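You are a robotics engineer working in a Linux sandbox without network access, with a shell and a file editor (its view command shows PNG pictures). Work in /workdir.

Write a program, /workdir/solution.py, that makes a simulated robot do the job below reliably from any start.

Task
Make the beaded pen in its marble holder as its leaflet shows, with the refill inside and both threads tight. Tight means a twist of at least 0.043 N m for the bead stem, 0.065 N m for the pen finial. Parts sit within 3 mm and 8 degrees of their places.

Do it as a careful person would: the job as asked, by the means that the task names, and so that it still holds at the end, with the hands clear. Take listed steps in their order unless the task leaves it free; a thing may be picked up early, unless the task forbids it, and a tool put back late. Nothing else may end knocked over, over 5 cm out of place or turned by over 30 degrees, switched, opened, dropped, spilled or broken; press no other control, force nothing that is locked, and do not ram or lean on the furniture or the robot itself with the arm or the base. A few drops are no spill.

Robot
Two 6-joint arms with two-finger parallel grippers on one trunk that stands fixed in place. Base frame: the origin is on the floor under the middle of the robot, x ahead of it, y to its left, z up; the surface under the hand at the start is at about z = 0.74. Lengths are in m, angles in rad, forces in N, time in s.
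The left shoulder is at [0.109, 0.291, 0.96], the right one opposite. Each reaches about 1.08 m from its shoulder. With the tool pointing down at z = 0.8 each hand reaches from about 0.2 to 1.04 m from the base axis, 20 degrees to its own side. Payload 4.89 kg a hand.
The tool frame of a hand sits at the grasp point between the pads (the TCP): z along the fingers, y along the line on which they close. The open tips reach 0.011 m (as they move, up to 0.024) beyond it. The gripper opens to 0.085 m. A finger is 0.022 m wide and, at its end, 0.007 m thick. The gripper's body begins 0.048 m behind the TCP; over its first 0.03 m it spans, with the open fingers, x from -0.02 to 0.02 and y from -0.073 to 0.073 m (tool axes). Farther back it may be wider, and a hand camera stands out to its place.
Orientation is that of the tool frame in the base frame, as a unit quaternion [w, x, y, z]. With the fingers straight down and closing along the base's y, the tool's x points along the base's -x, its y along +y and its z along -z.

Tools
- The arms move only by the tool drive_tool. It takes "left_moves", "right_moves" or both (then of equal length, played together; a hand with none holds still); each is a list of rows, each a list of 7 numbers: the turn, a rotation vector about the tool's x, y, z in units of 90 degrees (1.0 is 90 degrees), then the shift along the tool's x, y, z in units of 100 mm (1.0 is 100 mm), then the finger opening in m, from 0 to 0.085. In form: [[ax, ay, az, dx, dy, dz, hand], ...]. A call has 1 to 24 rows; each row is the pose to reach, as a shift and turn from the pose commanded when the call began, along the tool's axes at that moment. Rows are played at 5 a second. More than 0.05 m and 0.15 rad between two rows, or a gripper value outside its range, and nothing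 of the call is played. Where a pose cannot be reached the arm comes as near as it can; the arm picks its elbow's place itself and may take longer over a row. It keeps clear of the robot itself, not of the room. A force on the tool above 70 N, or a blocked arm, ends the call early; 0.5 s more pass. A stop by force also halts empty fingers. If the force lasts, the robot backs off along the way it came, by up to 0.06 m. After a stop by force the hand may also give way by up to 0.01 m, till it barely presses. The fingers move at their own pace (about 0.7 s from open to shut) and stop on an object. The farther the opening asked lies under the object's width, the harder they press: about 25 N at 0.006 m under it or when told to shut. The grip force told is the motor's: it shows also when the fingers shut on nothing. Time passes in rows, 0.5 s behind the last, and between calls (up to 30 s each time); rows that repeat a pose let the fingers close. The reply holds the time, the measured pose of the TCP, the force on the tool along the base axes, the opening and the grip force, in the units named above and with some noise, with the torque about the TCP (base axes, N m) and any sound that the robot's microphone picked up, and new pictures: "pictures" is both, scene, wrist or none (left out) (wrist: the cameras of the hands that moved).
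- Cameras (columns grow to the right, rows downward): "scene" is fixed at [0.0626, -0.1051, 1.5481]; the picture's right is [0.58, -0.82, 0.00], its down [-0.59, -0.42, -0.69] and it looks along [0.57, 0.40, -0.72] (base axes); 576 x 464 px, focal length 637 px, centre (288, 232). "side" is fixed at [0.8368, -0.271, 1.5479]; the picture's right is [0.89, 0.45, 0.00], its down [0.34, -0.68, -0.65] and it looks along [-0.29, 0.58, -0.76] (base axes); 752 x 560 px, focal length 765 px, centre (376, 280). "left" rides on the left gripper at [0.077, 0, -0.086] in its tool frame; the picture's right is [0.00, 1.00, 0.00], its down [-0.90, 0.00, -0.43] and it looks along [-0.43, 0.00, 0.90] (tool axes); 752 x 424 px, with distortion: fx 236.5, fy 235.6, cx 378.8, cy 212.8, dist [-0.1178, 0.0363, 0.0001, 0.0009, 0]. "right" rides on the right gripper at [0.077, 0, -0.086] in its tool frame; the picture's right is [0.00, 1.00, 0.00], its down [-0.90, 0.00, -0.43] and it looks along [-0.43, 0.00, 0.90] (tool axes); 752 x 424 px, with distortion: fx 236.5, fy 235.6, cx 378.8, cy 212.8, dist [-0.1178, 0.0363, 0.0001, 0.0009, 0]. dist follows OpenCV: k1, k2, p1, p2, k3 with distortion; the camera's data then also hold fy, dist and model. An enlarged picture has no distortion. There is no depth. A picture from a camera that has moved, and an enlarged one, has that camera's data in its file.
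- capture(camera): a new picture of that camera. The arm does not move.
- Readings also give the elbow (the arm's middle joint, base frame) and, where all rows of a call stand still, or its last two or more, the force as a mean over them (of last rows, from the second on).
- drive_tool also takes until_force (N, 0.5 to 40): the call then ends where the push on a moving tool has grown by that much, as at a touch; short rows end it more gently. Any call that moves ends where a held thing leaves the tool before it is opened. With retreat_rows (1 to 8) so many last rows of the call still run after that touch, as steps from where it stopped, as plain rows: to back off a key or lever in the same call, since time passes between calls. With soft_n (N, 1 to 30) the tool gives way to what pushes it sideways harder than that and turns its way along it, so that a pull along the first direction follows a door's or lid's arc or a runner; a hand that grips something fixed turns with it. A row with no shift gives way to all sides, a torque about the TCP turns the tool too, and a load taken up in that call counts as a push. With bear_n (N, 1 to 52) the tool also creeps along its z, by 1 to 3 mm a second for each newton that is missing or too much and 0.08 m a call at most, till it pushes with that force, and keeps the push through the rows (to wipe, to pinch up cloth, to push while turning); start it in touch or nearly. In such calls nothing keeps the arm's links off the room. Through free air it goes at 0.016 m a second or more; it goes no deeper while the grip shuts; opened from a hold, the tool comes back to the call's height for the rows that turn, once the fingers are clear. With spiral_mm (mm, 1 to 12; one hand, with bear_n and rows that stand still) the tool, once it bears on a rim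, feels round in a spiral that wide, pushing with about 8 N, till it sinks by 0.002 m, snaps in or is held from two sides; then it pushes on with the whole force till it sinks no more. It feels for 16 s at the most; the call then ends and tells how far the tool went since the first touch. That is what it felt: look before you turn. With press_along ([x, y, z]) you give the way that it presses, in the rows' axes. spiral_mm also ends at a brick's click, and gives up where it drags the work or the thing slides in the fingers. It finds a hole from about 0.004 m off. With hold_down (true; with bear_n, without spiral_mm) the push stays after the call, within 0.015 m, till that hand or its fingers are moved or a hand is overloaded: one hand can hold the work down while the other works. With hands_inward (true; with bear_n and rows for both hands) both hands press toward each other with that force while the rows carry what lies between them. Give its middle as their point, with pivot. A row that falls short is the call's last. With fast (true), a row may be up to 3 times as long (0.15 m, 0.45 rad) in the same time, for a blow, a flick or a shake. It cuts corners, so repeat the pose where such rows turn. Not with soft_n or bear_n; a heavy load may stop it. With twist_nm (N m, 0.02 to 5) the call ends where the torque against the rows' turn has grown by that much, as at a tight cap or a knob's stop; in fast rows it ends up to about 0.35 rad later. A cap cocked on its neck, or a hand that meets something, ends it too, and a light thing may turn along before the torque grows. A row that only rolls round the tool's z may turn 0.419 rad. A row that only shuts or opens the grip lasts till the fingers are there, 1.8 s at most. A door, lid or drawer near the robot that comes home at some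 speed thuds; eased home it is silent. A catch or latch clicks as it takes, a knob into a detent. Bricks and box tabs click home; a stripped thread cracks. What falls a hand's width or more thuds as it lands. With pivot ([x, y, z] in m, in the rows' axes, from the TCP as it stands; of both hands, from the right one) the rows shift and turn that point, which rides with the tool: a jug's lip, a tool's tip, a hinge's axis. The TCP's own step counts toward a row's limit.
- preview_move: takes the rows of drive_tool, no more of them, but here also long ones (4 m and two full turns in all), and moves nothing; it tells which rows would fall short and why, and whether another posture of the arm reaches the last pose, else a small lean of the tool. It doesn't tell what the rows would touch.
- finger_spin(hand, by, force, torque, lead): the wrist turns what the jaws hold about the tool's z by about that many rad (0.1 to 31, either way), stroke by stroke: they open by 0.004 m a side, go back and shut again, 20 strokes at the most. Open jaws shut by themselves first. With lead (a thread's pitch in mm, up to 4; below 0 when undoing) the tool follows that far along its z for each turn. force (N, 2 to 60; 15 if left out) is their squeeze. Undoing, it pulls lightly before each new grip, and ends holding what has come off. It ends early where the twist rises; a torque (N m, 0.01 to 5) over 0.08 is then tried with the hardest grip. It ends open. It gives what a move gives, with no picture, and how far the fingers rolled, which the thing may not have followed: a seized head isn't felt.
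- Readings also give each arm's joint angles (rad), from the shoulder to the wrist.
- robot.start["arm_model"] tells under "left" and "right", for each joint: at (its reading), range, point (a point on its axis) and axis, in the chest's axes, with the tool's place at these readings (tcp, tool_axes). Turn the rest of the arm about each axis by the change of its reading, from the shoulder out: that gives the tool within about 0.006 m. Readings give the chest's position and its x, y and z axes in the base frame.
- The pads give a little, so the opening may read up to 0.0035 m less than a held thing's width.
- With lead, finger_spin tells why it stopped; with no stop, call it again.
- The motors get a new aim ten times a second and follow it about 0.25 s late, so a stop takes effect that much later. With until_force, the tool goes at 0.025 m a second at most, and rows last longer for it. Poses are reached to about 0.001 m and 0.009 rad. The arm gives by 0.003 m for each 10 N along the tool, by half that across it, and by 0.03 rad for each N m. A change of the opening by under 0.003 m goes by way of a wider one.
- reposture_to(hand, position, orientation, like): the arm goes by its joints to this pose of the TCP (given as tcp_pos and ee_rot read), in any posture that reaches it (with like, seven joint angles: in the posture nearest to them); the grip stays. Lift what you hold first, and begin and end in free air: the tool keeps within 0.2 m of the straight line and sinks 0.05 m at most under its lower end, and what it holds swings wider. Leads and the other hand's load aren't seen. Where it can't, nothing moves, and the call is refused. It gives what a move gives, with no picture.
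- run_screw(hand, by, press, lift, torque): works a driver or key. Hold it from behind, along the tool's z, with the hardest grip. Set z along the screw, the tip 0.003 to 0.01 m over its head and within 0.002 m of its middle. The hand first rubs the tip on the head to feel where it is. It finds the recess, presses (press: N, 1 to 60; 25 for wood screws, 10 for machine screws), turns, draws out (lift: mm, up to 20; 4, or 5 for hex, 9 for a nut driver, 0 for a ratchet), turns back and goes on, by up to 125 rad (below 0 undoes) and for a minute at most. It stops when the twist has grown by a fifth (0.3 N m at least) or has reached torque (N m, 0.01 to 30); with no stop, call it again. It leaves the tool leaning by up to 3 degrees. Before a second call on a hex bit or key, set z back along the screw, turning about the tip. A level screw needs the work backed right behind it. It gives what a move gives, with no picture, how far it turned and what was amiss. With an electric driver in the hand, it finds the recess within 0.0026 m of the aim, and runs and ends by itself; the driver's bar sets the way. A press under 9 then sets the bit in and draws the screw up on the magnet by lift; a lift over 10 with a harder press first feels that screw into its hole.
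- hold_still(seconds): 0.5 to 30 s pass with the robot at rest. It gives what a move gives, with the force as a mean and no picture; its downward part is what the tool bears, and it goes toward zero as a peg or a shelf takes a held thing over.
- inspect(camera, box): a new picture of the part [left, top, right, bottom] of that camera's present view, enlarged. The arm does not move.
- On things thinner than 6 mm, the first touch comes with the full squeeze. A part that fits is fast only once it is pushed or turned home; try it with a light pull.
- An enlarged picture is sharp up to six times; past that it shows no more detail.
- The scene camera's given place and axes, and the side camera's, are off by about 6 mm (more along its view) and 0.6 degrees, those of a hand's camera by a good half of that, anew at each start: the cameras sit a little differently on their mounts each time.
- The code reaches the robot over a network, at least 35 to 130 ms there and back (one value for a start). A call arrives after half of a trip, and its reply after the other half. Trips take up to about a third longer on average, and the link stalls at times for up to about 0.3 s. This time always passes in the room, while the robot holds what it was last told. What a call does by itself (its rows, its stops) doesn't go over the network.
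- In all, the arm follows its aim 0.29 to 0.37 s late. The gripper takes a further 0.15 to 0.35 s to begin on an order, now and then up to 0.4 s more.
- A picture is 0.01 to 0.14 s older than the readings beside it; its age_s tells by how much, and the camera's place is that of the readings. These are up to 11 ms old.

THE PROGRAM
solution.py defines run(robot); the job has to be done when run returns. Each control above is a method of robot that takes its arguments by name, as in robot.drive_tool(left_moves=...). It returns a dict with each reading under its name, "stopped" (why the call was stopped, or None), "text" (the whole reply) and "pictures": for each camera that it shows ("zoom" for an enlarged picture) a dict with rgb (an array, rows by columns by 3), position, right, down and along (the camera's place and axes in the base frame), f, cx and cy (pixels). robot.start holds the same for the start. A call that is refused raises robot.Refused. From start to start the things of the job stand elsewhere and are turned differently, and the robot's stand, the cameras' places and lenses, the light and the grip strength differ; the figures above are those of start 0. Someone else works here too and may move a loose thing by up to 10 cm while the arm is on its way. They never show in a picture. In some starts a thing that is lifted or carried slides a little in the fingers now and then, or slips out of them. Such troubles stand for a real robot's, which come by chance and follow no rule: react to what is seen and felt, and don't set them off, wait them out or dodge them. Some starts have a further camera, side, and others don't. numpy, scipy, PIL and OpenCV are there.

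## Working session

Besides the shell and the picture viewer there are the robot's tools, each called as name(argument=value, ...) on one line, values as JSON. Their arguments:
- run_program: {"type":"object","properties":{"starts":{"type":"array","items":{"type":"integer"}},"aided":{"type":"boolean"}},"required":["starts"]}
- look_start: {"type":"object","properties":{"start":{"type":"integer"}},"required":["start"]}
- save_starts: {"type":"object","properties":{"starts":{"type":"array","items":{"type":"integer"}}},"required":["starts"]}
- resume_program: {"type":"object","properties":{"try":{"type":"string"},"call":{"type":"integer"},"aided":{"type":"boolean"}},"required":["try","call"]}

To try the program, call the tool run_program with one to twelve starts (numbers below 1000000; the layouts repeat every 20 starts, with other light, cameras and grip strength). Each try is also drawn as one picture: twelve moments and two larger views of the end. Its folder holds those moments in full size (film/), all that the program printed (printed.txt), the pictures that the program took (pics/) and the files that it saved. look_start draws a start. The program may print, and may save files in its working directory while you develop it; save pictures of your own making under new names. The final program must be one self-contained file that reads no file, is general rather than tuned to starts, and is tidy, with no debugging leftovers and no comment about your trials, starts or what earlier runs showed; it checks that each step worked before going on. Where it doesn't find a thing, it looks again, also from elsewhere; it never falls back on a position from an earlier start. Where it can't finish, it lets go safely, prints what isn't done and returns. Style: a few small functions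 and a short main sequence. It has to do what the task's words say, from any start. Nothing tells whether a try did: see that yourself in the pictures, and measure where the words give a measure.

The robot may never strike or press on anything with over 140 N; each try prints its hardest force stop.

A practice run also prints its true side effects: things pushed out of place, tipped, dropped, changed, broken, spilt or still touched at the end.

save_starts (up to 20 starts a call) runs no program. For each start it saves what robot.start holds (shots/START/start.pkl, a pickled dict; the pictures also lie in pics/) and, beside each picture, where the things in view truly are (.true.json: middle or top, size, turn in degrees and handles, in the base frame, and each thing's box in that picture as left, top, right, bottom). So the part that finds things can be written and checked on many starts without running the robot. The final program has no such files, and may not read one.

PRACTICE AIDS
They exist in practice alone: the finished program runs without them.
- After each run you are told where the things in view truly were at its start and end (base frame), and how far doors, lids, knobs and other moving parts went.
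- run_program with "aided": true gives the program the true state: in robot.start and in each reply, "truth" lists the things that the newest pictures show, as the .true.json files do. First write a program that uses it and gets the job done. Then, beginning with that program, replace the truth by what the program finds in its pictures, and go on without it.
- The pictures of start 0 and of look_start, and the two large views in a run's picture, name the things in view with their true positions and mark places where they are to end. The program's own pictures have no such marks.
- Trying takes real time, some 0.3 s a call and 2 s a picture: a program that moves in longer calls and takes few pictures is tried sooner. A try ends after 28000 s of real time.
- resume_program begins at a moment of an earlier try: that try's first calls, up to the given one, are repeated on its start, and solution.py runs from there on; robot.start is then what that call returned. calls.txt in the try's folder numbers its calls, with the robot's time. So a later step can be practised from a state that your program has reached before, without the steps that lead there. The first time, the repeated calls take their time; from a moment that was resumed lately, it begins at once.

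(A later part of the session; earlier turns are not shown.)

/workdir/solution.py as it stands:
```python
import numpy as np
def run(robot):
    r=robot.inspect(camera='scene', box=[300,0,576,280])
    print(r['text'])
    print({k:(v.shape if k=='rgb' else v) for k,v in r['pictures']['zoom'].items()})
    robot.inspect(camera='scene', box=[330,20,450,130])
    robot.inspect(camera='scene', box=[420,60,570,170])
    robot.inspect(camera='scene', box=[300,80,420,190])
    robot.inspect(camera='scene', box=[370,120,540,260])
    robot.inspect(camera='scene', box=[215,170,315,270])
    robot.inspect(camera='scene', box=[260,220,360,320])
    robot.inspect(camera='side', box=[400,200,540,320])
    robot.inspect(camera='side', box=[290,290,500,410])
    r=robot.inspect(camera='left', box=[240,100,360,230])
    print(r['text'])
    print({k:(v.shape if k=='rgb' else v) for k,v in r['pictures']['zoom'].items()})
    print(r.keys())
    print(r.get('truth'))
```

run_program(starts=[0], aided=true)

```text
start 0: the program ran to its end; ended at 1 s after 10 calls; force stops 0; side effects: none; picture: runs/002_start0/film.png
truly, at the start (base frame, m): pen barrel middle [0.691, 0.394, 0.783], turned -74.0 degrees; ink refill middle [0.648, 0.382, 0.777], turned -74.0 degrees; brass spacer bead middle [0.622, 0.105, 0.744], turned 107.0 degrees; teal clay bead middle [0.721, 0.248, 0.745], turned 135.0 degrees; pink clay bead middle [0.599, 0.034, 0.746], turned 158.0 degrees; daisy clay bead middle [0.718, 0.092, 0.748], turned 82.0 degrees; purple clay bead middle [0.668, 0.126, 0.746], turned 6.0 degrees; white clay bead middle [0.479, 0.246, 0.745], turned 58.0 degrees; brass spacer bead middle [0.456, 0.16, 0.744], turned 58.0 degrees; bead stem middle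 [0.605, 0.369, 0.818], turned -74.0 degrees; pen finial middle [0.541, 0.265, 0.747], turned -136.0 degrees; earring box middle [0.525, -0.058, 0.749], turned -86.0 degrees; pink mailer left inner wall middle [0.543, -0.143, 0.741], turned to -0.0 degrees (shut 90.0, open 0.0); pendant box middle [0.635, -0.058, 0.749], turned -86.0 degrees; pink mailer left wall top middle [0.543, -0.174, 0.741], turned to -0.0 degrees (shut 90.0, open 0.0); pen parts block middle [0.648, 0.382, 0.757], turned -74.0 degrees
truly, at the end (base frame, m): pen barrel middle [0.691, 0.394, 0.783], turned -74.0 degrees; ink refill middle [0.648, 0.382, 0.777], turned -74.0 degrees; brass spacer bead middle [0.622, 0.105, 0.744], turned 107.0 degrees; teal clay bead middle [0.721, 0.248, 0.745], turned 135.0 degrees; pink clay bead middle [0.599, 0.034, 0.746], turned 158.0 degrees; daisy clay bead middle [0.718, 0.092, 0.748], turned 82.0 degrees; purple clay bead middle [0.668, 0.126, 0.746], turned 6.0 degrees; white clay bead middle [0.479, 0.246, 0.745], turned 58.0 degrees; brass spacer bead middle [0.456, 0.16, 0.744], turned 58.0 degrees; bead stem middle [0.605, 0.369, 0.818], turned -74.0 degrees; pen finial middle [0.541, 0.265, 0.747], turned -136.0 degrees; earring box middle [0.525, -0.058, 0.749], turned -86.0 degrees; pink mailer left inner wall middle [0.543, -0.143, 0.741], turned to -0.0 degrees (shut 90.0, open 0.0); pendant box middle [0.635, -0.058, 0.749], turned -86.0 degrees; pink mailer left wall top middle [0.543, -0.174, 0.741], turned to -0.0 degrees (shut 90.0, open 0.0); pen parts block middle [0.648, 0.382, 0.757], turned -74.0 degrees
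truly, parts that move: pink mailer left inner wall turns from 90 (shut) to 0 (open) degrees: -0 at the start, -0 to -0 on the way, -0 at the end; pink mailer left wall top turns from 90 (shut) to 0 (open) degrees: -0 at the start, -0 to -0 on the way, -0 at the end
; it has an f, cx and cy of its own', 'truth', 'pictures'])
[{'name': 'pen barrel', 'centre': [0.691, 0.394, 0.783], 'size': [0.012, 0.012, 0.078], 'yaw': -74.0, 'tilt': 0, 'foot_top_z': [0.744, 0.822]}, {'name': 'ink refill', 'centre': [0.648, 0.382, 0.777], 'size': [0.006, 0.006, 0.055], 'yaw': -74.0, 'tilt': 0, 'foot_top_z': [0.75, 0.805]}, {'name': 'brass spacer bead', 'centre': [0.622, 0.105, 0.744], 'size': [0.012, 0.012, 0.008], 'yaw': 107.0, 'tilt': 0, 'foot_top_z': [0.74, 0.748]}, {'name': 'teal clay bead', 'centre': [0.721, 0.248, 0.745], 'size': [0.014, 0.014, 0.01], 'yaw': 135.0, 'tilt': 0, 'foot_top_z': [0.74, 0.75]}, {'name': 'pink clay bead', 'centre': [0.599, 0.034, 0.746], 'size': [0.016, 0.016, 0.012], 'yaw': 158.0, 'tilt': 0, 'foot_top_z': [0.74, 0.752]}, {'name': 'daisy clay bead', 'centre': [0.718, 0.092, 0.748], 'size': [0.018, 0.018, 0.016], 'yaw': 82.0, 'tilt': 0, 'foot_top_z': [0.74, 0.756]}, {'name': 'purple clay bead', 'centre': [0.668, 0.126, 0.746], 'size': [0.016, 0.016, 0.012], 'yaw': 6.0, 'tilt': 0, 'foot_top_z': [0.74, 0.752]}, {'name': 'white clay bead', 'centre': [0.479, 0.246, 0.745], 'size': [0.014, 0.014, 0.01], 'yaw': 58.0, 'tilt': 0, 'foot_top_z': [0.74, 0.75]}, {'name': 'brass spacer bead', 'centre': [0.456, 0.16, 0.744], 'size': [0.012, 0.012, 0.008], 'yaw': 58.0, 'tilt': 0, 'foot_top_z': [0.74, 0.748]}, {'name': 'bead stem', 'centre': [0.605, 0.369, 0.818], 'size': [0.013, 0.013, 0.103], 'yaw': -74.0, 'tilt': 0, 'foot_top_z': [0.767, 0.87]}, {'name': 'pen finial', 'centre':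 [0.541, 0.265, 0.747], 'size': [0.014, 0.014, 0.014], 'yaw': -136.0, 'tilt': 0, 'foot_top_z': [0.74, 0.754]}, {'name': 'earring box', 'centre': [0.525, -0.058, 0.749], 'size': [0.05, 0.05, 0.018], 'yaw': -86.0, 'tilt': 0, 'foot_top_z': [0.74, 0.758]}, {'name': 'pink mailer left inner wall', 'centre': [0.543, -0.143, 0.741], 'handles': [[0.543, -0.122, 0.741]], 'moves': 'turns', 'axis': [1.0, 0.0, 0.0], 'pivot': [0.543, -0.172, 0.741], 'now': -0.0, 'shut_open': [90.0, 0.0]}, {'name': 'pendant box', 'centre': [0.635, -0.058, 0.749], 'size': [0.048, 0.075, 0.018], 'yaw': -86.0, 'tilt': 0, 'foot_top_z': [0.74, 0.758]}, {'name': 'pink mailer left wall top', 'centre': [0.543, -0.174, 0.741], 'moves': 'turns', 'axis': [1.0, 0.0, 0.0], 'pivot': [0.543, -0.176, 0.741], 'now': -0.0, 'shut_open': [90.0, 0.0]}, {'name': 'pen parts block', 'centre': [0.648, 0.382, 0.757], 'size': [0.056, 0.144, 0.034], 'yaw': -74.0, 'tilt': 0, 'foot_top_z': [0.74, 0.774]}]
```

```bash
cd /workdir; ls -R runs | head -60; head -c 2500 runs/002_start0/printed.txt; cat runs/002_start0/calls.txt
```

```text
runs:
002_start0

runs/002_start0:
calls.txt
film
film.png
pics
printed.txt
solution.py

runs/002_start0/film:
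00_0s.png
01_0s.png
02_0s.png
03_0s.png
04_0s.png
05_0s.png
06_1s.png
07_1s.png
08_1s.png
09_1s.png
10_1s.png
11_1s.png

runs/002_start0/pics:
000_left.json
000_left.png
000_right.json
000_right.png
000_scene.json
000_scene.png
000_side.json
000_side.png
001_zoom.json
001_zoom.png
002_zoom.json
002_zoom.png
003_zoom.json
003_zoom.png
004_zoom.json
004_zoom.png
005_zoom.json
005_zoom.png
006_zoom.json
006_zoom.png
007_zoom.json
007_zoom.png
008_zoom.json
008_zoom.png
009_zoom.json
009_zoom.png
010_zoom.json
010_zoom.png
1.66 times; it has an f, cx and cy of its own
{'position': array([ 0.0626, -0.1051,  1.5481]), 'right': array([ 0.5783, -0.8158,  0.    ]), 'down': array([-0.5869, -0.416 , -0.6947]), 'along': array([ 0.5668,  0.4017, -0.7193]), 'f': 1056.3, 'cx': 98.7, 'cy': 384.5, 'age_s': 0.038, 'rgb': (464, 576, 3)}
3.03 times; it has an f, cx and cy of its own
{'position': array([0.5566, 0.4942, 1.0899]), 'right': array([ 5.e-04,  1.e+00, -6.e-04]), 'down': array([ 9.029e-01, -3.000e-04,  4.299e-01]), 'along': array([ 4.299e-01, -8.000e-04, -9.029e-01]), 'f': 716.4, 'cx': 628.8, 'cy': 366.0, 'age_s': 0.048, 'rgb': (421, 752, 3)}
dict_keys(['stopped', 'text', '3.03 times; it has an f, cx and cy of its own', 'truth', 'pictures'])
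[{'name': 'pen barrel', 'centre': [0.691, 0.394, 0.783], 'size': [0.012, 0.012, 0.078], 'yaw': -74.0, 'tilt': 0, 'foot_top_z': [0.744, 0.822]}, {'name': 'ink refill', 'centre': [0.648, 0.382, 0.777], 'size': [0.006, 0.006, 0.055], 'yaw': -74.0, 'tilt': 0, 'foot_top_z': [0.75, 0.805]}, {'name': 'brass spacer bead', 'centre': [0.622, 0.105, 0.744], 'size': [0.012, 0.012, 0.008], 'yaw': 107.0, 'tilt': 0, 'foot_top_z': [0.74, 0.748]}, {'name': 'teal clay bead', 'centre': [0.721, 0.248, 0.745], 'size': [0.014, 0.014, 0.01], 'yaw': 135.0, 'tilt': 0, 'foot_top_z': [0.74, 0.75]}, {'name': 'pink clay bead', 'centre': [0.599, 0.034, 0.746], 'size': [0.016, 0.016, 0.012], 'yaw': 158.0, 'tilt': 0, 'foot_top_z': [0.74, 0.752]}, {'name': 'daisy clay bead', 'centre': [0.718, 0.092, 0.748], 'size': [0.018, 0.018, 0.016], 'yaw': 82.0, 'tilt': 0, 'foot_top_z': [0.74, 0.756]}, {'name': 'purple clay bead', 'centre': [0.668, 0.126, 0.746], 'size': [0.016, 0.016, 0.012], 'yaw': 6.0, 'tilt': 0, 'foot_top_z': [0.74, 0.752]}, {'name': 'white clay bead', 'centre': [0.479, 0.246, 0.745], 'size': [0.014, 0.014, 0.01], 'yaw': 58.0, 'tilt': 0, 'foot_top_z': [0.74, 0.75]}, {'name': 'brass spacer bead', 'centre': [0.456, 0.16, 0.744], 'size': [0.012, 0.012, 0.008], 'yaw': 58.0, 'tilt': 0, 'foot_top_z': [0.74, 0.748]}, {'name': 'bead stem', 'centre': [0.605, 0.369, 0.818], 'size': [0.013, 0.013, 0.103], 'yaw': -74.0, 'tilt': 0, 'foot_top_z': [0.767, 0.87]}, {'name': 'pen finial', 'centre': [0.541, 0.265, 0.747], 'size': [0.014, 0.014, 0.014], 'yaw': -136.0, 'tilt': 0, 'foot_top_z': [0.74, 0.754]}, {'name': 'earring box', 'centre': [0.525, -0.058, 0.749], 'size': [0.05, 0.05, 0.018], 'yaw': -86.0, 'tilt': 0, 'foot_top_z': [0.74, 0.758]}, {'name': 'pink mailer left inner wall', 1 0.1 s inspect
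2 0.1 s inspect
3 0.2 s inspect
4 0.3 s inspect
5 0.3 s inspect
6 0.4 s inspect
7 0.5 s inspect
8 0.5 s inspect
9 0.6 s inspect
10 0.7 s inspect
```

View /workdir/runs/002_start0/film.png

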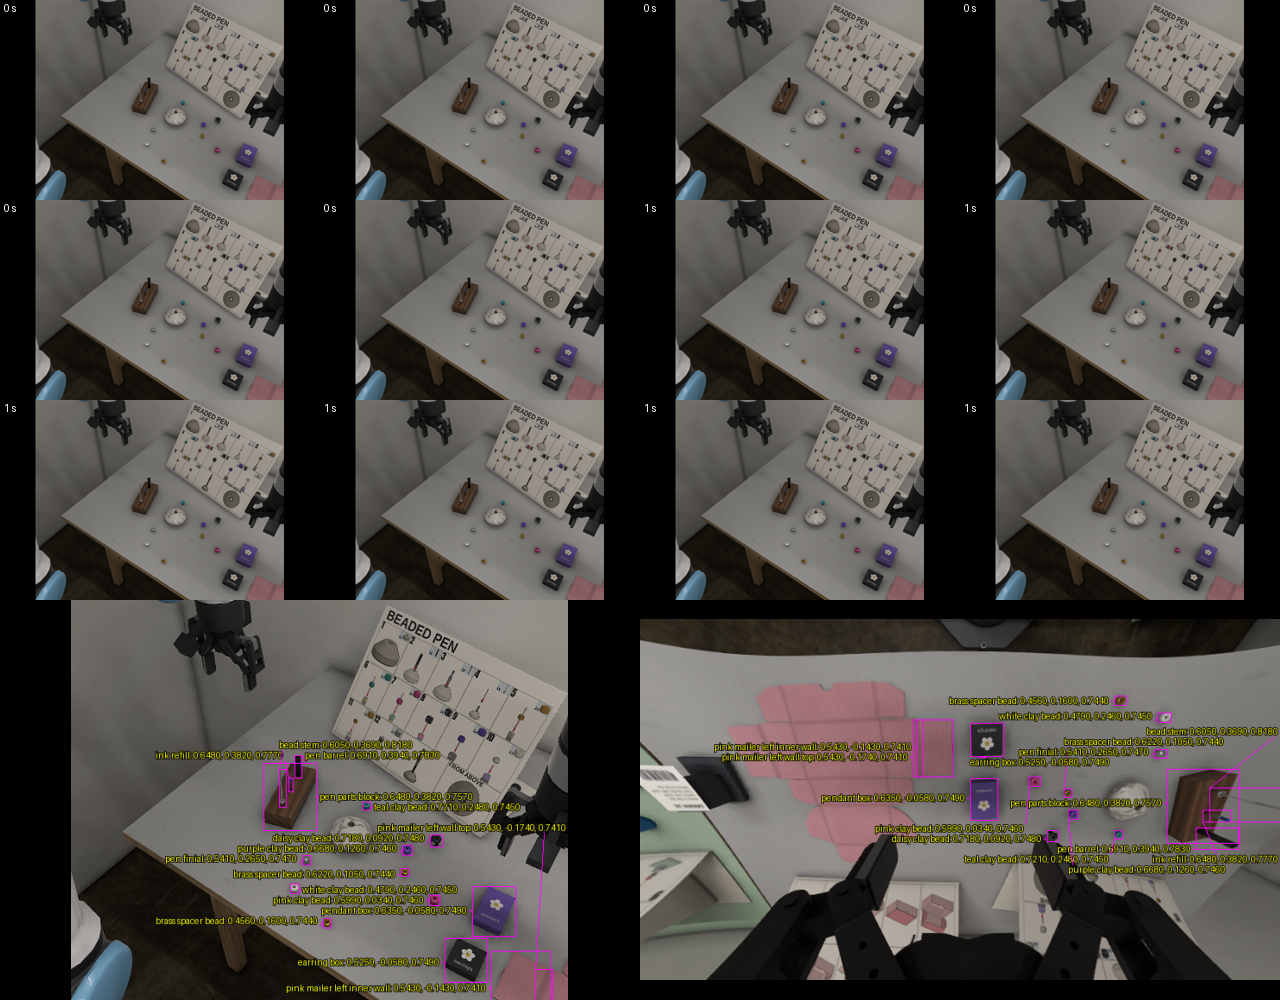

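```bash
cd /workdir; cat > mont.py <<'E'
import sys
from PIL import Image, ImageDraw
def mont(files,out,cols=2,scale=1.0):
    ims=[Image.open(f).convert('RGB') for f in files]
    ims=[im.resize((int(im.width*scale),int(im.height*scale)),Image.LANCZOS) for im in ims]
    w=max(i.width for i in ims);h=max(i.height for i in ims)
    rows=(len(ims)+cols-1)//cols
    W=Image.new('RGB',(w*cols,h*rows))
    for j,im in enumerate(ims):
        ImageDraw.Draw(im).text((3,3),files[j].split('/')[-1],fill=(255,255,0))
        W.paste(im,((j%cols)*w,(j//cols)*h))
    W.save(out)
if __name__=='__main__':
    mont(sys.argv[4:],sys.argv[1],int(sys.argv[2]),float(sys.argv[3]))
E
R=runs/002_start0/pics; python3 mont.py pics/m.png 2 1.4 $R/00[2-5]_zoom.png; python3 mont.py pics/m2.png 3 0.9 $R/00[6-9]_zoom.png $R/010_zoom.png
```

```text
(no output)
```

View /workdir/pics/m.png

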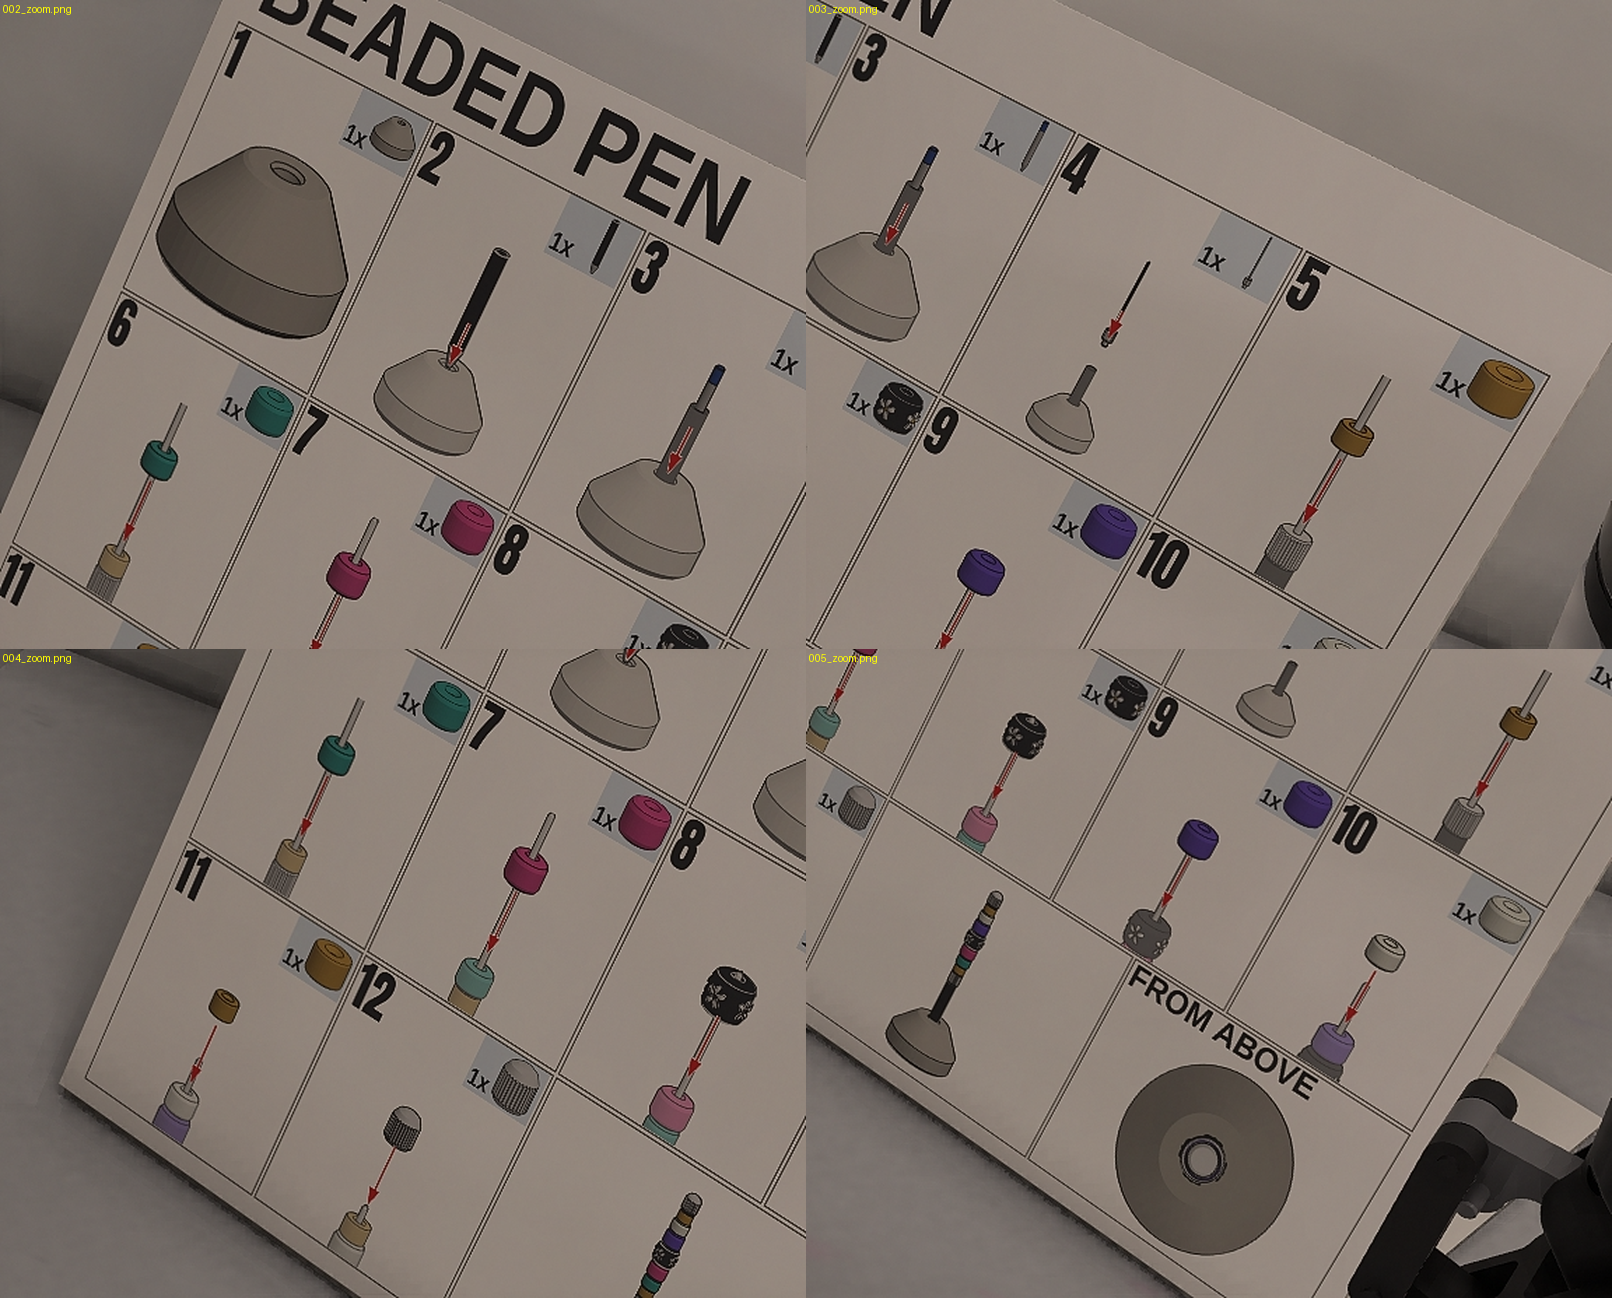

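View /workdir/pics/m2.png

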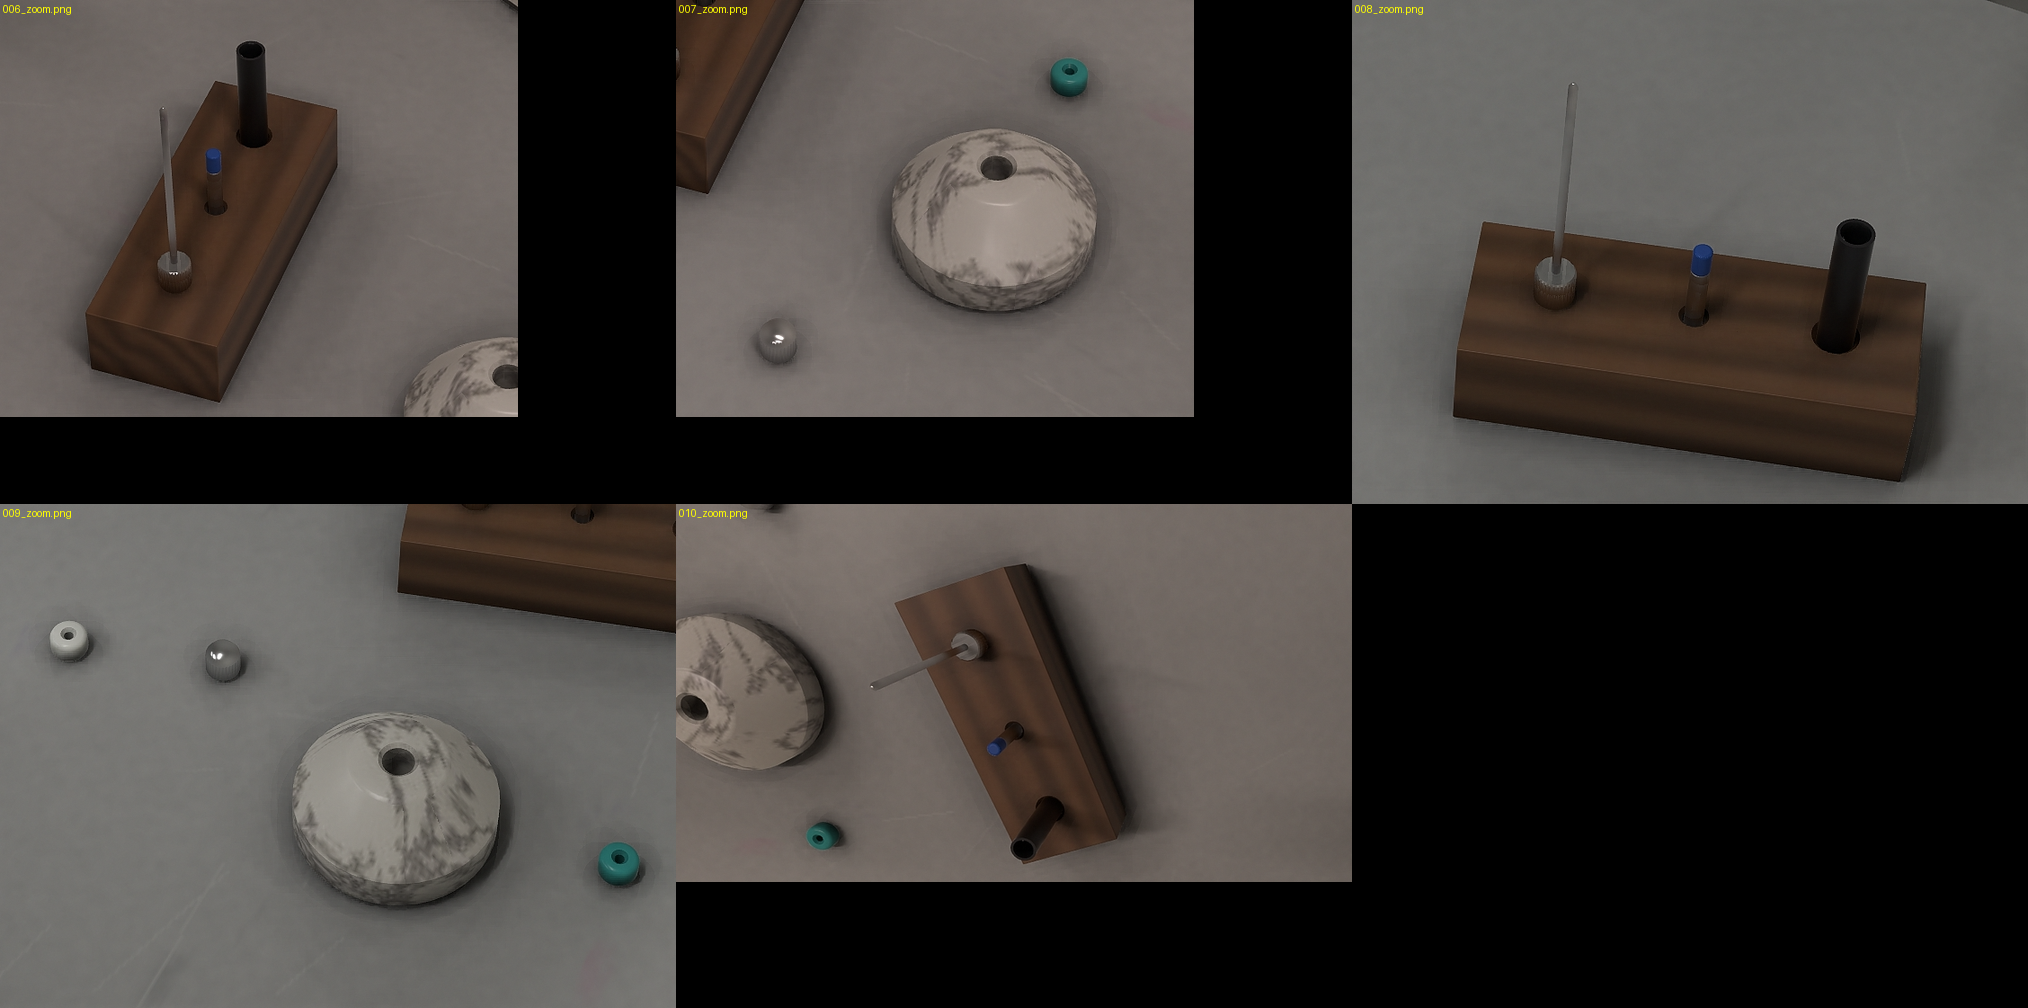

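```bash
cd /workdir; python3 -c "
import json,pickle,numpy as np,glob
seen=set()
for i in range(20):
    for f in glob.glob(f'shots/{i}/pics/*.true.json'):
        for x in json.load(open(f))['things']:
            if x['name'] not in seen or 'holder' in x['name'] or 'leaflet' in x['name']:
                if 'clay bead' not in x['name'] and 'mailer' not in x['name']: print(i,f[-16:-10],{k:v for k,v in x.items() if k!='box'})
                seen.add(x['name'])
for i in range(20):
    s=pickle.load(open(f'shots/{i}/start.pkl','rb'))
    o=[]
    for h in ['left','right']:
        p=s['pictures'][h]
        o.append((np.round((p['position']-s[h+'_tcp_pos'])*1000,1).tolist(),p['along'].tolist(),p['f'],p['cx'],p['cy'],p['dist'][0]))
    print(i,o[0],o[1][0],list(s['pictures']))
"
python3 mont.py pics/m.png 4 0.8 shots/{12,13,14,15,16,17,18,19}/pics/000_scene.png
```

```text
0 0_side {'name': 'pen barrel', 'centre': [0.691, 0.394, 0.783], 'size': [0.012, 0.012, 0.078], 'yaw': -74.0, 'tilt': 0, 'foot_top_z': [0.744, 0.822]}
0 0_side {'name': 'ink refill', 'centre': [0.648, 0.382, 0.777], 'size': [0.006, 0.006, 0.055], 'yaw': -74.0, 'tilt': 0, 'foot_top_z': [0.75, 0.805]}
0 0_side {'name': 'brass spacer bead', 'centre': [0.622, 0.105, 0.744], 'size': [0.012, 0.012, 0.008], 'yaw': 107.0, 'tilt': 0, 'foot_top_z': [0.74, 0.748]}
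0 0_side {'name': 'bead stem', 'centre': [0.605, 0.369, 0.818], 'size': [0.013, 0.013, 0.103], 'yaw': -74.0, 'tilt': 0, 'foot_top_z': [0.767, 0.87]}
0 0_side {'name': 'pen finial', 'centre': [0.541, 0.265, 0.747], 'size': [0.014, 0.014, 0.014], 'yaw': -136.0, 'tilt': 0, 'foot_top_z': [0.74, 0.754]}
0 0_side {'name': 'earring box', 'centre': [0.525, -0.058, 0.749], 'size': [0.05, 0.05, 0.018], 'yaw': -86.0, 'tilt': 0, 'foot_top_z': [0.74, 0.758]}
0 0_side {'name': 'pendant box', 'centre': [0.635, -0.058, 0.749], 'size': [0.048, 0.075, 0.018], 'yaw': -86.0, 'tilt': 0, 'foot_top_z': [0.74, 0.758]}
0 0_side {'name': 'pen parts block', 'centre': [0.648, 0.382, 0.757], 'size': [0.056, 0.144, 0.034], 'yaw': -74.0, 'tilt': 0, 'foot_top_z': [0.74, 0.774]}
3 0_side {'name': 'pen leaflet', 'centre': [0.772, 0.343, 0.873], 'size': [0.42, 0.193, 0.265], 'yaw': -102.0, 'tilt': 0, 'foot_top_z': [0.74, 1.005]}
3 _scene {'name': 'pen leaflet', 'centre': [0.772, 0.343, 0.873], 'size': [0.42, 0.193, 0.265], 'yaw': -102.0, 'tilt': 0, 'foot_top_z': [0.74, 1.005]}
3 _right {'name': 'pen leaflet', 'centre': [0.772, 0.343, 0.873], 'size': [0.42, 0.193, 0.265], 'yaw': -102.0, 'tilt': 0, 'foot_top_z': [0.74, 1.005]}
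3 0_left {'name': 'pen leaflet', 'centre': [0.772, 0.343, 0.873], 'size': [0.42, 0.193, 0.265], 'yaw': -102.0, 'tilt': 0, 'foot_top_z': [0.74, 1.005]}
4 0_side {'name': 'marble pen holder', 'centre': [0.635, 0.23, 0.761], 'size': [0.08, 0.08, 0.042], 'yaw': -90.0, 'tilt': 0, 'foot_top_z': [0.74, 0.782]}
4 _scene {'name': 'marble pen holder', 'centre': [0.635, 0.23, 0.761], 'size': [0.08, 0.08, 0.042], 'yaw': -90.0, 'tilt': 0, 'foot_top_z': [0.74, 0.782]}
4 _right {'name': 'marble pen holder', 'centre': [0.635, 0.23, 0.761], 'size': [0.08, 0.08, 0.042], 'yaw': -90.0, 'tilt': 0, 'foot_top_z': [0.74, 0.782]}
4 0_left {'name': 'marble pen holder', 'centre': [0.635, 0.23, 0.761], 'size': [0.08, 0.08, 0.042], 'yaw': -90.0, 'tilt': 0, 'foot_top_z': [0.74, 0.782]}
10 0_side {'name': 'marble pen holder', 'centre': [0.535, 0.23, 0.761], 'size': [0.08, 0.08, 0.042], 'yaw': -90.0, 'tilt': 0, 'foot_top_z': [0.74, 0.782]}
10 _scene {'name': 'marble pen holder', 'centre': [0.535, 0.23, 0.761], 'size': [0.08, 0.08, 0.042], 'yaw': -90.0, 'tilt': 0, 'foot_top_z': [0.74, 0.782]}
10 _right {'name': 'marble pen holder', 'centre': [0.535, 0.23, 0.761], 'size': [0.08, 0.08, 0.042], 'yaw': -90.0, 'tilt': 0, 'foot_top_z': [0.74, 0.782]}
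10 0_left {'name': 'marble pen holder', 'centre': [0.535, 0.23, 0.761], 'size': [0.08, 0.08, 0.042], 'yaw': -90.0, 'tilt': 0, 'foot_top_z': [0.74, 0.782]}
0 ([-76.4, 0.1, 86.4], [0.4299, -0.0008, -0.9029], 236.5, 378.8, 212.8, np.float64(-0.1178)) [-75.5, 0.9, 85.7] ['scene', 'right', 'left', 'side']
1 ([-76.4, 0.4, 86.2], [0.4291, -0.0002, -0.9033], 236.5, 378.8, 212.8, np.float64(-0.1178)) [-76.1, 1.1, 85.8] ['scene', 'right', 'left', 'side']
2 ([-76.5, 0.0, 86.4], [0.4297, 0.0018, -0.903], 236.5, 378.8, 212.8, np.float64(-0.1178)) [-75.7, -0.4, 85.5] ['scene', 'right', 'left', 'side']
3 ([-77.0, 0.1, 86.0], [0.4311, -0.0, -0.9023], 236.5, 378.8, 212.8, np.float64(-0.1178)) [-78.3, -0.2, 86.0] ['scene', 'right', 'left', 'side']
4 ([-77.1, 0.2, 86.4], [0.4297, -0.0002, -0.903], 236.5, 378.8, 212.8, np.float64(-0.1178)) [-78.0, -0.7, 86.1] ['scene', 'right', 'left', 'side']
5 ([-77.2, -0.1, 86.3], [0.4301, 0.0004, -0.9028], 236.5, 378.8, 212.8, np.float64(-0.1178)) [-78.2, -1.6, 85.9] ['scene', 'right', 'left', 'side']
6 ([-76.9, 0.4, 86.4], [0.4296, 0.0002, -0.9031], 236.5, 378.8, 212.8, np.float64(-0.1178)) [-77.7, 1.2, 85.8] ['scene', 'right', 'left', 'side']
7 ([-76.6, 0.6, 86.2], [0.4301, 0.001, -0.9028], 236.5, 378.8, 212.8, np.float64(-0.1178)) [-76.5, 1.6, 85.8] ['scene', 'right', 'left', 'side']
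8 ([-77.2, 0.1, 86.2], [0.4307, 0.0, -0.9025], 236.5, 378.8, 212.8, np.float64(-0.1178)) [-78.0, 0.3, 86.3] ['scene', 'right', 'left', 'side']
9 ([-76.4, -0.5, 86.3], [0.4298, -0.0016, -0.9029], 236.5, 378.8, 212.8, np.float64(-0.1178)) [-76.3, -1.5, 85.9] ['scene', 'right', 'left', 'side']
10 ([-76.4, 0.1, 86.4], [0.4307, -0.0012, -0.9025], 236.5, 378.8, 212.8, np.float64(-0.1178)) [-75.9, 1.1, 86.1] ['scene', 'right', 'left', 'side']
11 ([-76.6, 0.6, 85.9], [0.4314, 0.0016, -0.9022], 236.5, 378.8, 212.8, np.float64(-0.1178)) [-76.4, 1.5, 85.7] ['scene', 'right', 'left', 'side']
12 ([-76.7, 0.3, 86.2], [0.4311, 0.0014, -0.9023], 236.5, 378.8, 212.8, np.float64(-0.1178)) [-76.1, 1.5, 85.7] ['scene', 'right', 'left', 'side']
13 ([-76.8, 0.4, 86.1], [0.4302, -0.0016, -0.9027], 236.5, 378.8, 212.8, np.float64(-0.1178)) [-76.6, 1.1, 84.9] ['scene', 'right', 'left', 'side']
14 ([-76.1, 0.3, 86.3], [0.4298, -0.0003, -0.9029], 236.5, 378.8, 212.8, np.float64(-0.1178)) [-75.5, 1.3, 85.6] ['scene', 'right', 'left', 'side']
15 ([-77.2, 0.1, 86.1], [0.4303, -0.0001, -0.9027], 236.5, 378.8, 212.8, np.float64(-0.1178)) [-78.6, 0.2, 85.8] ['scene', 'right', 'left', 'side']
16 ([-77.1, 0.1, 86.0], [0.4304, -0.0024, -0.9027], 236.5, 378.8, 212.8, np.float64(-0.1178)) [-78.0, -0.6, 85.6] ['scene', 'right', 'left', 'side']
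17 ([-76.8, 0.1, 86.0], [0.431, 0.0001, -0.9024], 236.5, 378.8, 212.8, np.float64(-0.1178)) [-76.3, 1.0, 86.3] ['scene', 'right', 'left', 'side']
18 ([-76.5, 0.3, 86.0], [0.4308, 0.0007, -0.9025], 236.5, 378.8, 212.8, np.float64(-0.1178)) [-75.8, 0.8, 85.8] ['scene', 'right', 'left', 'side']
19 ([-76.9, -0.6, 86.1], [0.4306, 0.0016, -0.9025], 236.5, 378.8, 212.8, np.float64(-0.1178)) [-76.0, -1.0, 85.7] ['scene', 'right', 'left', 'side']
```

View /workdir/pics/m.png

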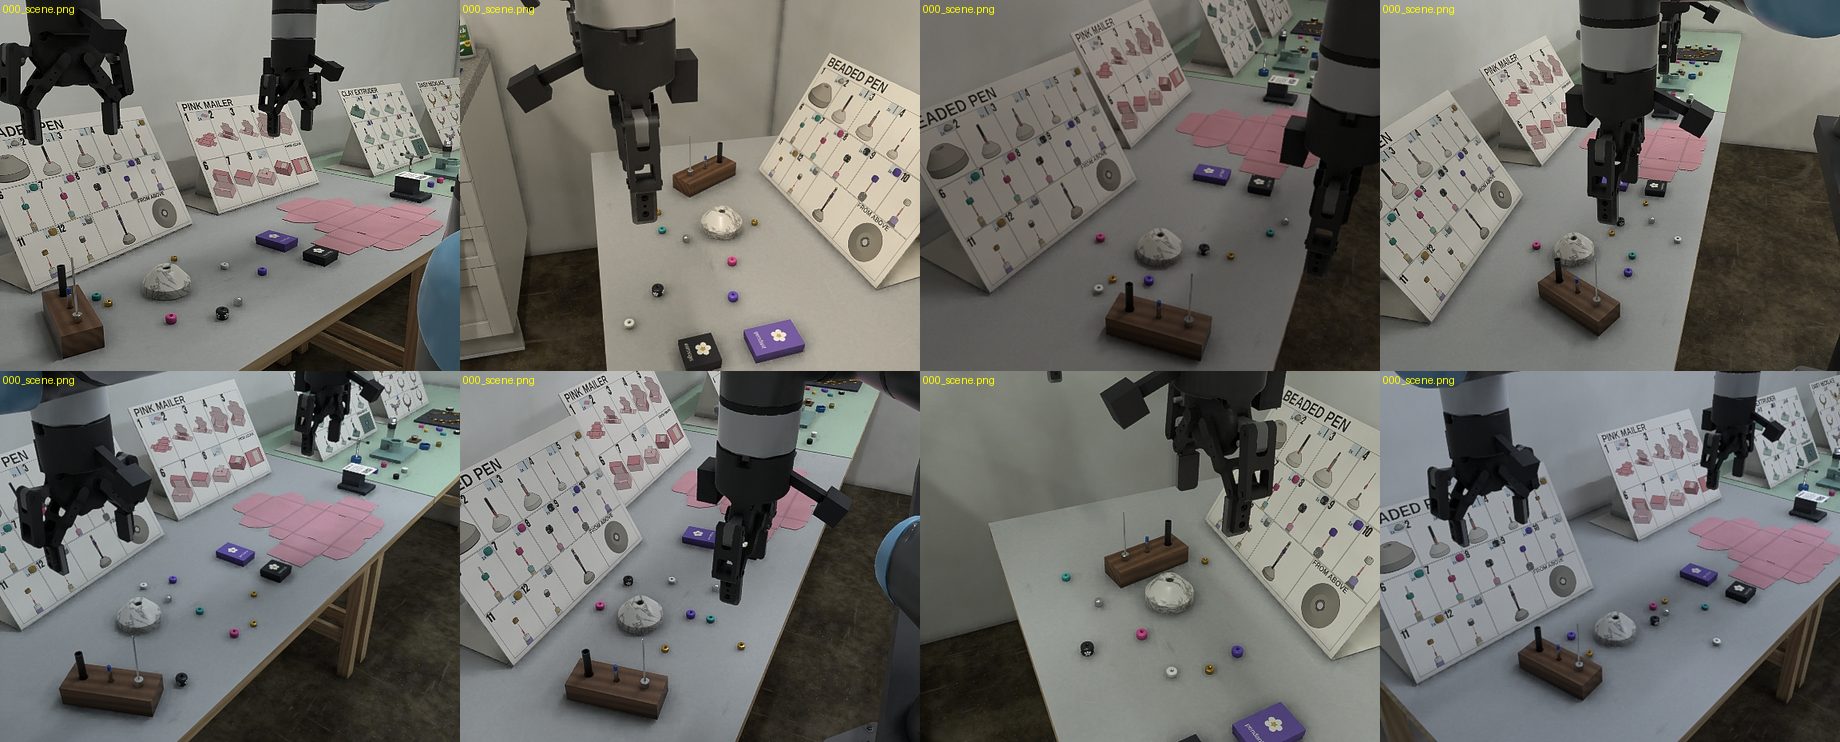

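```bash
cd /workdir; mkdir -p dev; cat > dev/base.py <<'E'
import pickle
import numpy as np
from scipy.spatial.transform import Rotation as Rot

DOWN = np.diag([-1.0, 1.0, -1.0])
LOG = []

def down(yaw=0.0, tilt=0.0):
    return Rot.from_euler('z', yaw).as_matrix() @ DOWN @ Rot.from_euler('y', tilt).as_matrix()

class Hand:
    def __init__(self, robot, side):
        self.robot, self.side = robot, side
        self.read(robot.start)
        self.opening = min(0.085, self.width)
    def read(self, r):
        s = self.side
        self.reply = r
        self.pos = np.array(r[s + '_tcp_pos'])
        w, x, y, z = r[s + '_ee_rot']
        self.rot = Rot.from_quat([x, y, z, w]).as_matrix()
        self.width = r[s + '_gripper_width']
        self.force = np.array(r[s + '_force'])
        self.torque = np.array(r[s + '_ft_torque'])
        return r
    def drive(self, rows, **kw):
        return self.read(self.robot.drive_tool(**{self.side + '_moves': [[float(v) for v in r] for r in rows]}, **kw))
    def move(self, pos=None, rot=None, opening=None, step=0.04, hold=0, **kw):
        if opening is not None: self.opening = opening
        pos = self.pos if pos is None else np.asarray(pos, float)
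        rot = self.rot if rot is None else rot
        while True:
            shift = self.rot.T @ (pos - self.pos)
            turn = Rot.from_matrix(self.rot.T @ rot).as_rotvec()
            n = max(1, int(np.ceil(max(np.linalg.norm(shift) / step, np.linalg.norm(turn) / 0.14))))
            ks = list(range(1, n + 1)) + [n] * hold
            rows = [[*(turn * k / n / (np.pi / 2)), *(shift * k / n * 10), self.opening] for k in ks[:24]]
            r = self.drive(rows, **kw)
            if n <= 24 or r['stopped']: return r
    def settle(self, pos, rot, tol=0.0002):
        for _ in range(3):
            if np.linalg.norm(self.pos - pos) < tol: break
            self.move(pos, rot)
    def grip(self, opening):
        self.opening = opening
        return self.drive([[0] * 6 + [opening]])
    def look(self, box=None, tag=''):
        if box is None:
            p = self.robot.capture(camera=self.side)['pictures'][self.side]
        else:
            p = self.robot.inspect(camera=self.side, box=[int(v) for v in box])['pictures']['zoom']
        LOG.append(dict(tag=tag, side=self.side, pic=p, pos=self.pos, rot=self.rot, width=self.width))
        return p
    def pixel(self, point):
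        c = self.rot.T @ (np.asarray(point) - self.pos) - [0.077, 0, -0.086]
        c = np.array([[0, 1, 0], [-0.903, 0, -0.43], [-0.43, 0, 0.903]]) @ c
        u = c[:2] / c[2]; r2 = u @ u
        return u * (1 - 0.1178 * r2 + 0.0363 * r2 * r2) * 236 + [378.8, 212.8]
    def zoom(self, point, z=6, tag=''):
        u, v = self.pixel(point)
        w, h = 376 / z, 212 / z
        u = np.clip(u, w, 752 - w); v = np.clip(v, h, 424 - h)
        return self.look([u - w, v - h, u + w, v + h], tag)
    def say(self, tag=''):
        r = self.reply
        print(tag, 't', r.get('time'), 'pos', np.round(self.pos, 4), 'F', self.force, 'T', self.torque, 'w', self.width, 'g', r.get(self.side + '_grasp_force'), 'stop', r['stopped'],
              '|', [l for l in r['text'].split('\n') if not l.startswith(('left_', 'right_', 'chest', 'time'))])

def dump():
    pickle.dump(LOG, open('log.pkl', 'wb'))

def truth(r, *names):
    return [t for t in r.get('truth', []) if any(n in t['name'] for n in names)]
E
cat > dev/e1.py <<'E'
def run(robot):
    L = Hand(robot, 'left')
    T = {t['name']: np.array(t['centre']) for t in robot.start['truth']}
    H = np.array([0.635, 0.23, 0.782])
    for pos, yaw in [((0.58, 0.25, 1.0), 0), ((0.58, 0.25, 1.0), 1.57), ((0.58, 0.25, 1.0), -1.57)]:
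        L.move(pos, down(yaw)); L.say('mv'); print(L.reply['text'])
        L.move(pos, down(yaw)); L.say('mv2')
        r = robot.hold_still(seconds=0.5); L.read(r); L.say('still')
        p = L.look(tag='survey'); print(L.rot.T @ (p['position'] - L.pos), L.rot.T @ p['along'], L.rot.T @ p['right'])
        L.zoom(H, 2, 'z2')
    L.move([0.6, 0.24, 0.95], down(0))
    for yaw in (0, 1.57, -1.57):
        L.move(H + [0, 0, 0.04], down(yaw)); L.settle(H + [0, 0, 0.04], down(yaw)); L.say()
        p = L.look(tag='holder'); print(L.rot.T @ (p['position'] - L.pos), L.rot.T @ p['along'], L.rot.T @ p['right'])
        L.zoom(H, 6, 'holder')
    L.move(H + [0, 0, 0.14], down(0))
    for n, top in [('pen barrel', 0.822), ('ink refill', 0.805), ('bead stem', 0.87)]:
        P = np.r_[T[n][:2], top]
        L.move(np.r_[P[:2], 0.92], down(1.57 + 0.28))
        L.move(P + [0, 0, 0.03]); L.look(tag=n)
        L.zoom(P, 6, n); L.zoom(P - [0, 0, 0.02], 2.5, n)
        L.move(np.r_[P[:2], 0.92])
    L.move([0.54, 0.27, 0.92], down(0))
    for n in ['pen finial', 'white clay bead', 'brass spacer bead']:
        P = T[n]
        L.move(np.r_[P[:2], 0.85]); L.move(P + [0, 0, 0.04], opening=0.04); L.look(tag=n); L.zoom(P, 6, n)
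    L.move(P + [0, 0, 0.15]); L.grip(0.0); L.say(); L.look(tag='shut'); L.zoom(L.pos, 4, 'shut')
    dump()
E
cat dev/base.py dev/e1.py > solution.py
```

```text
(no output)
```

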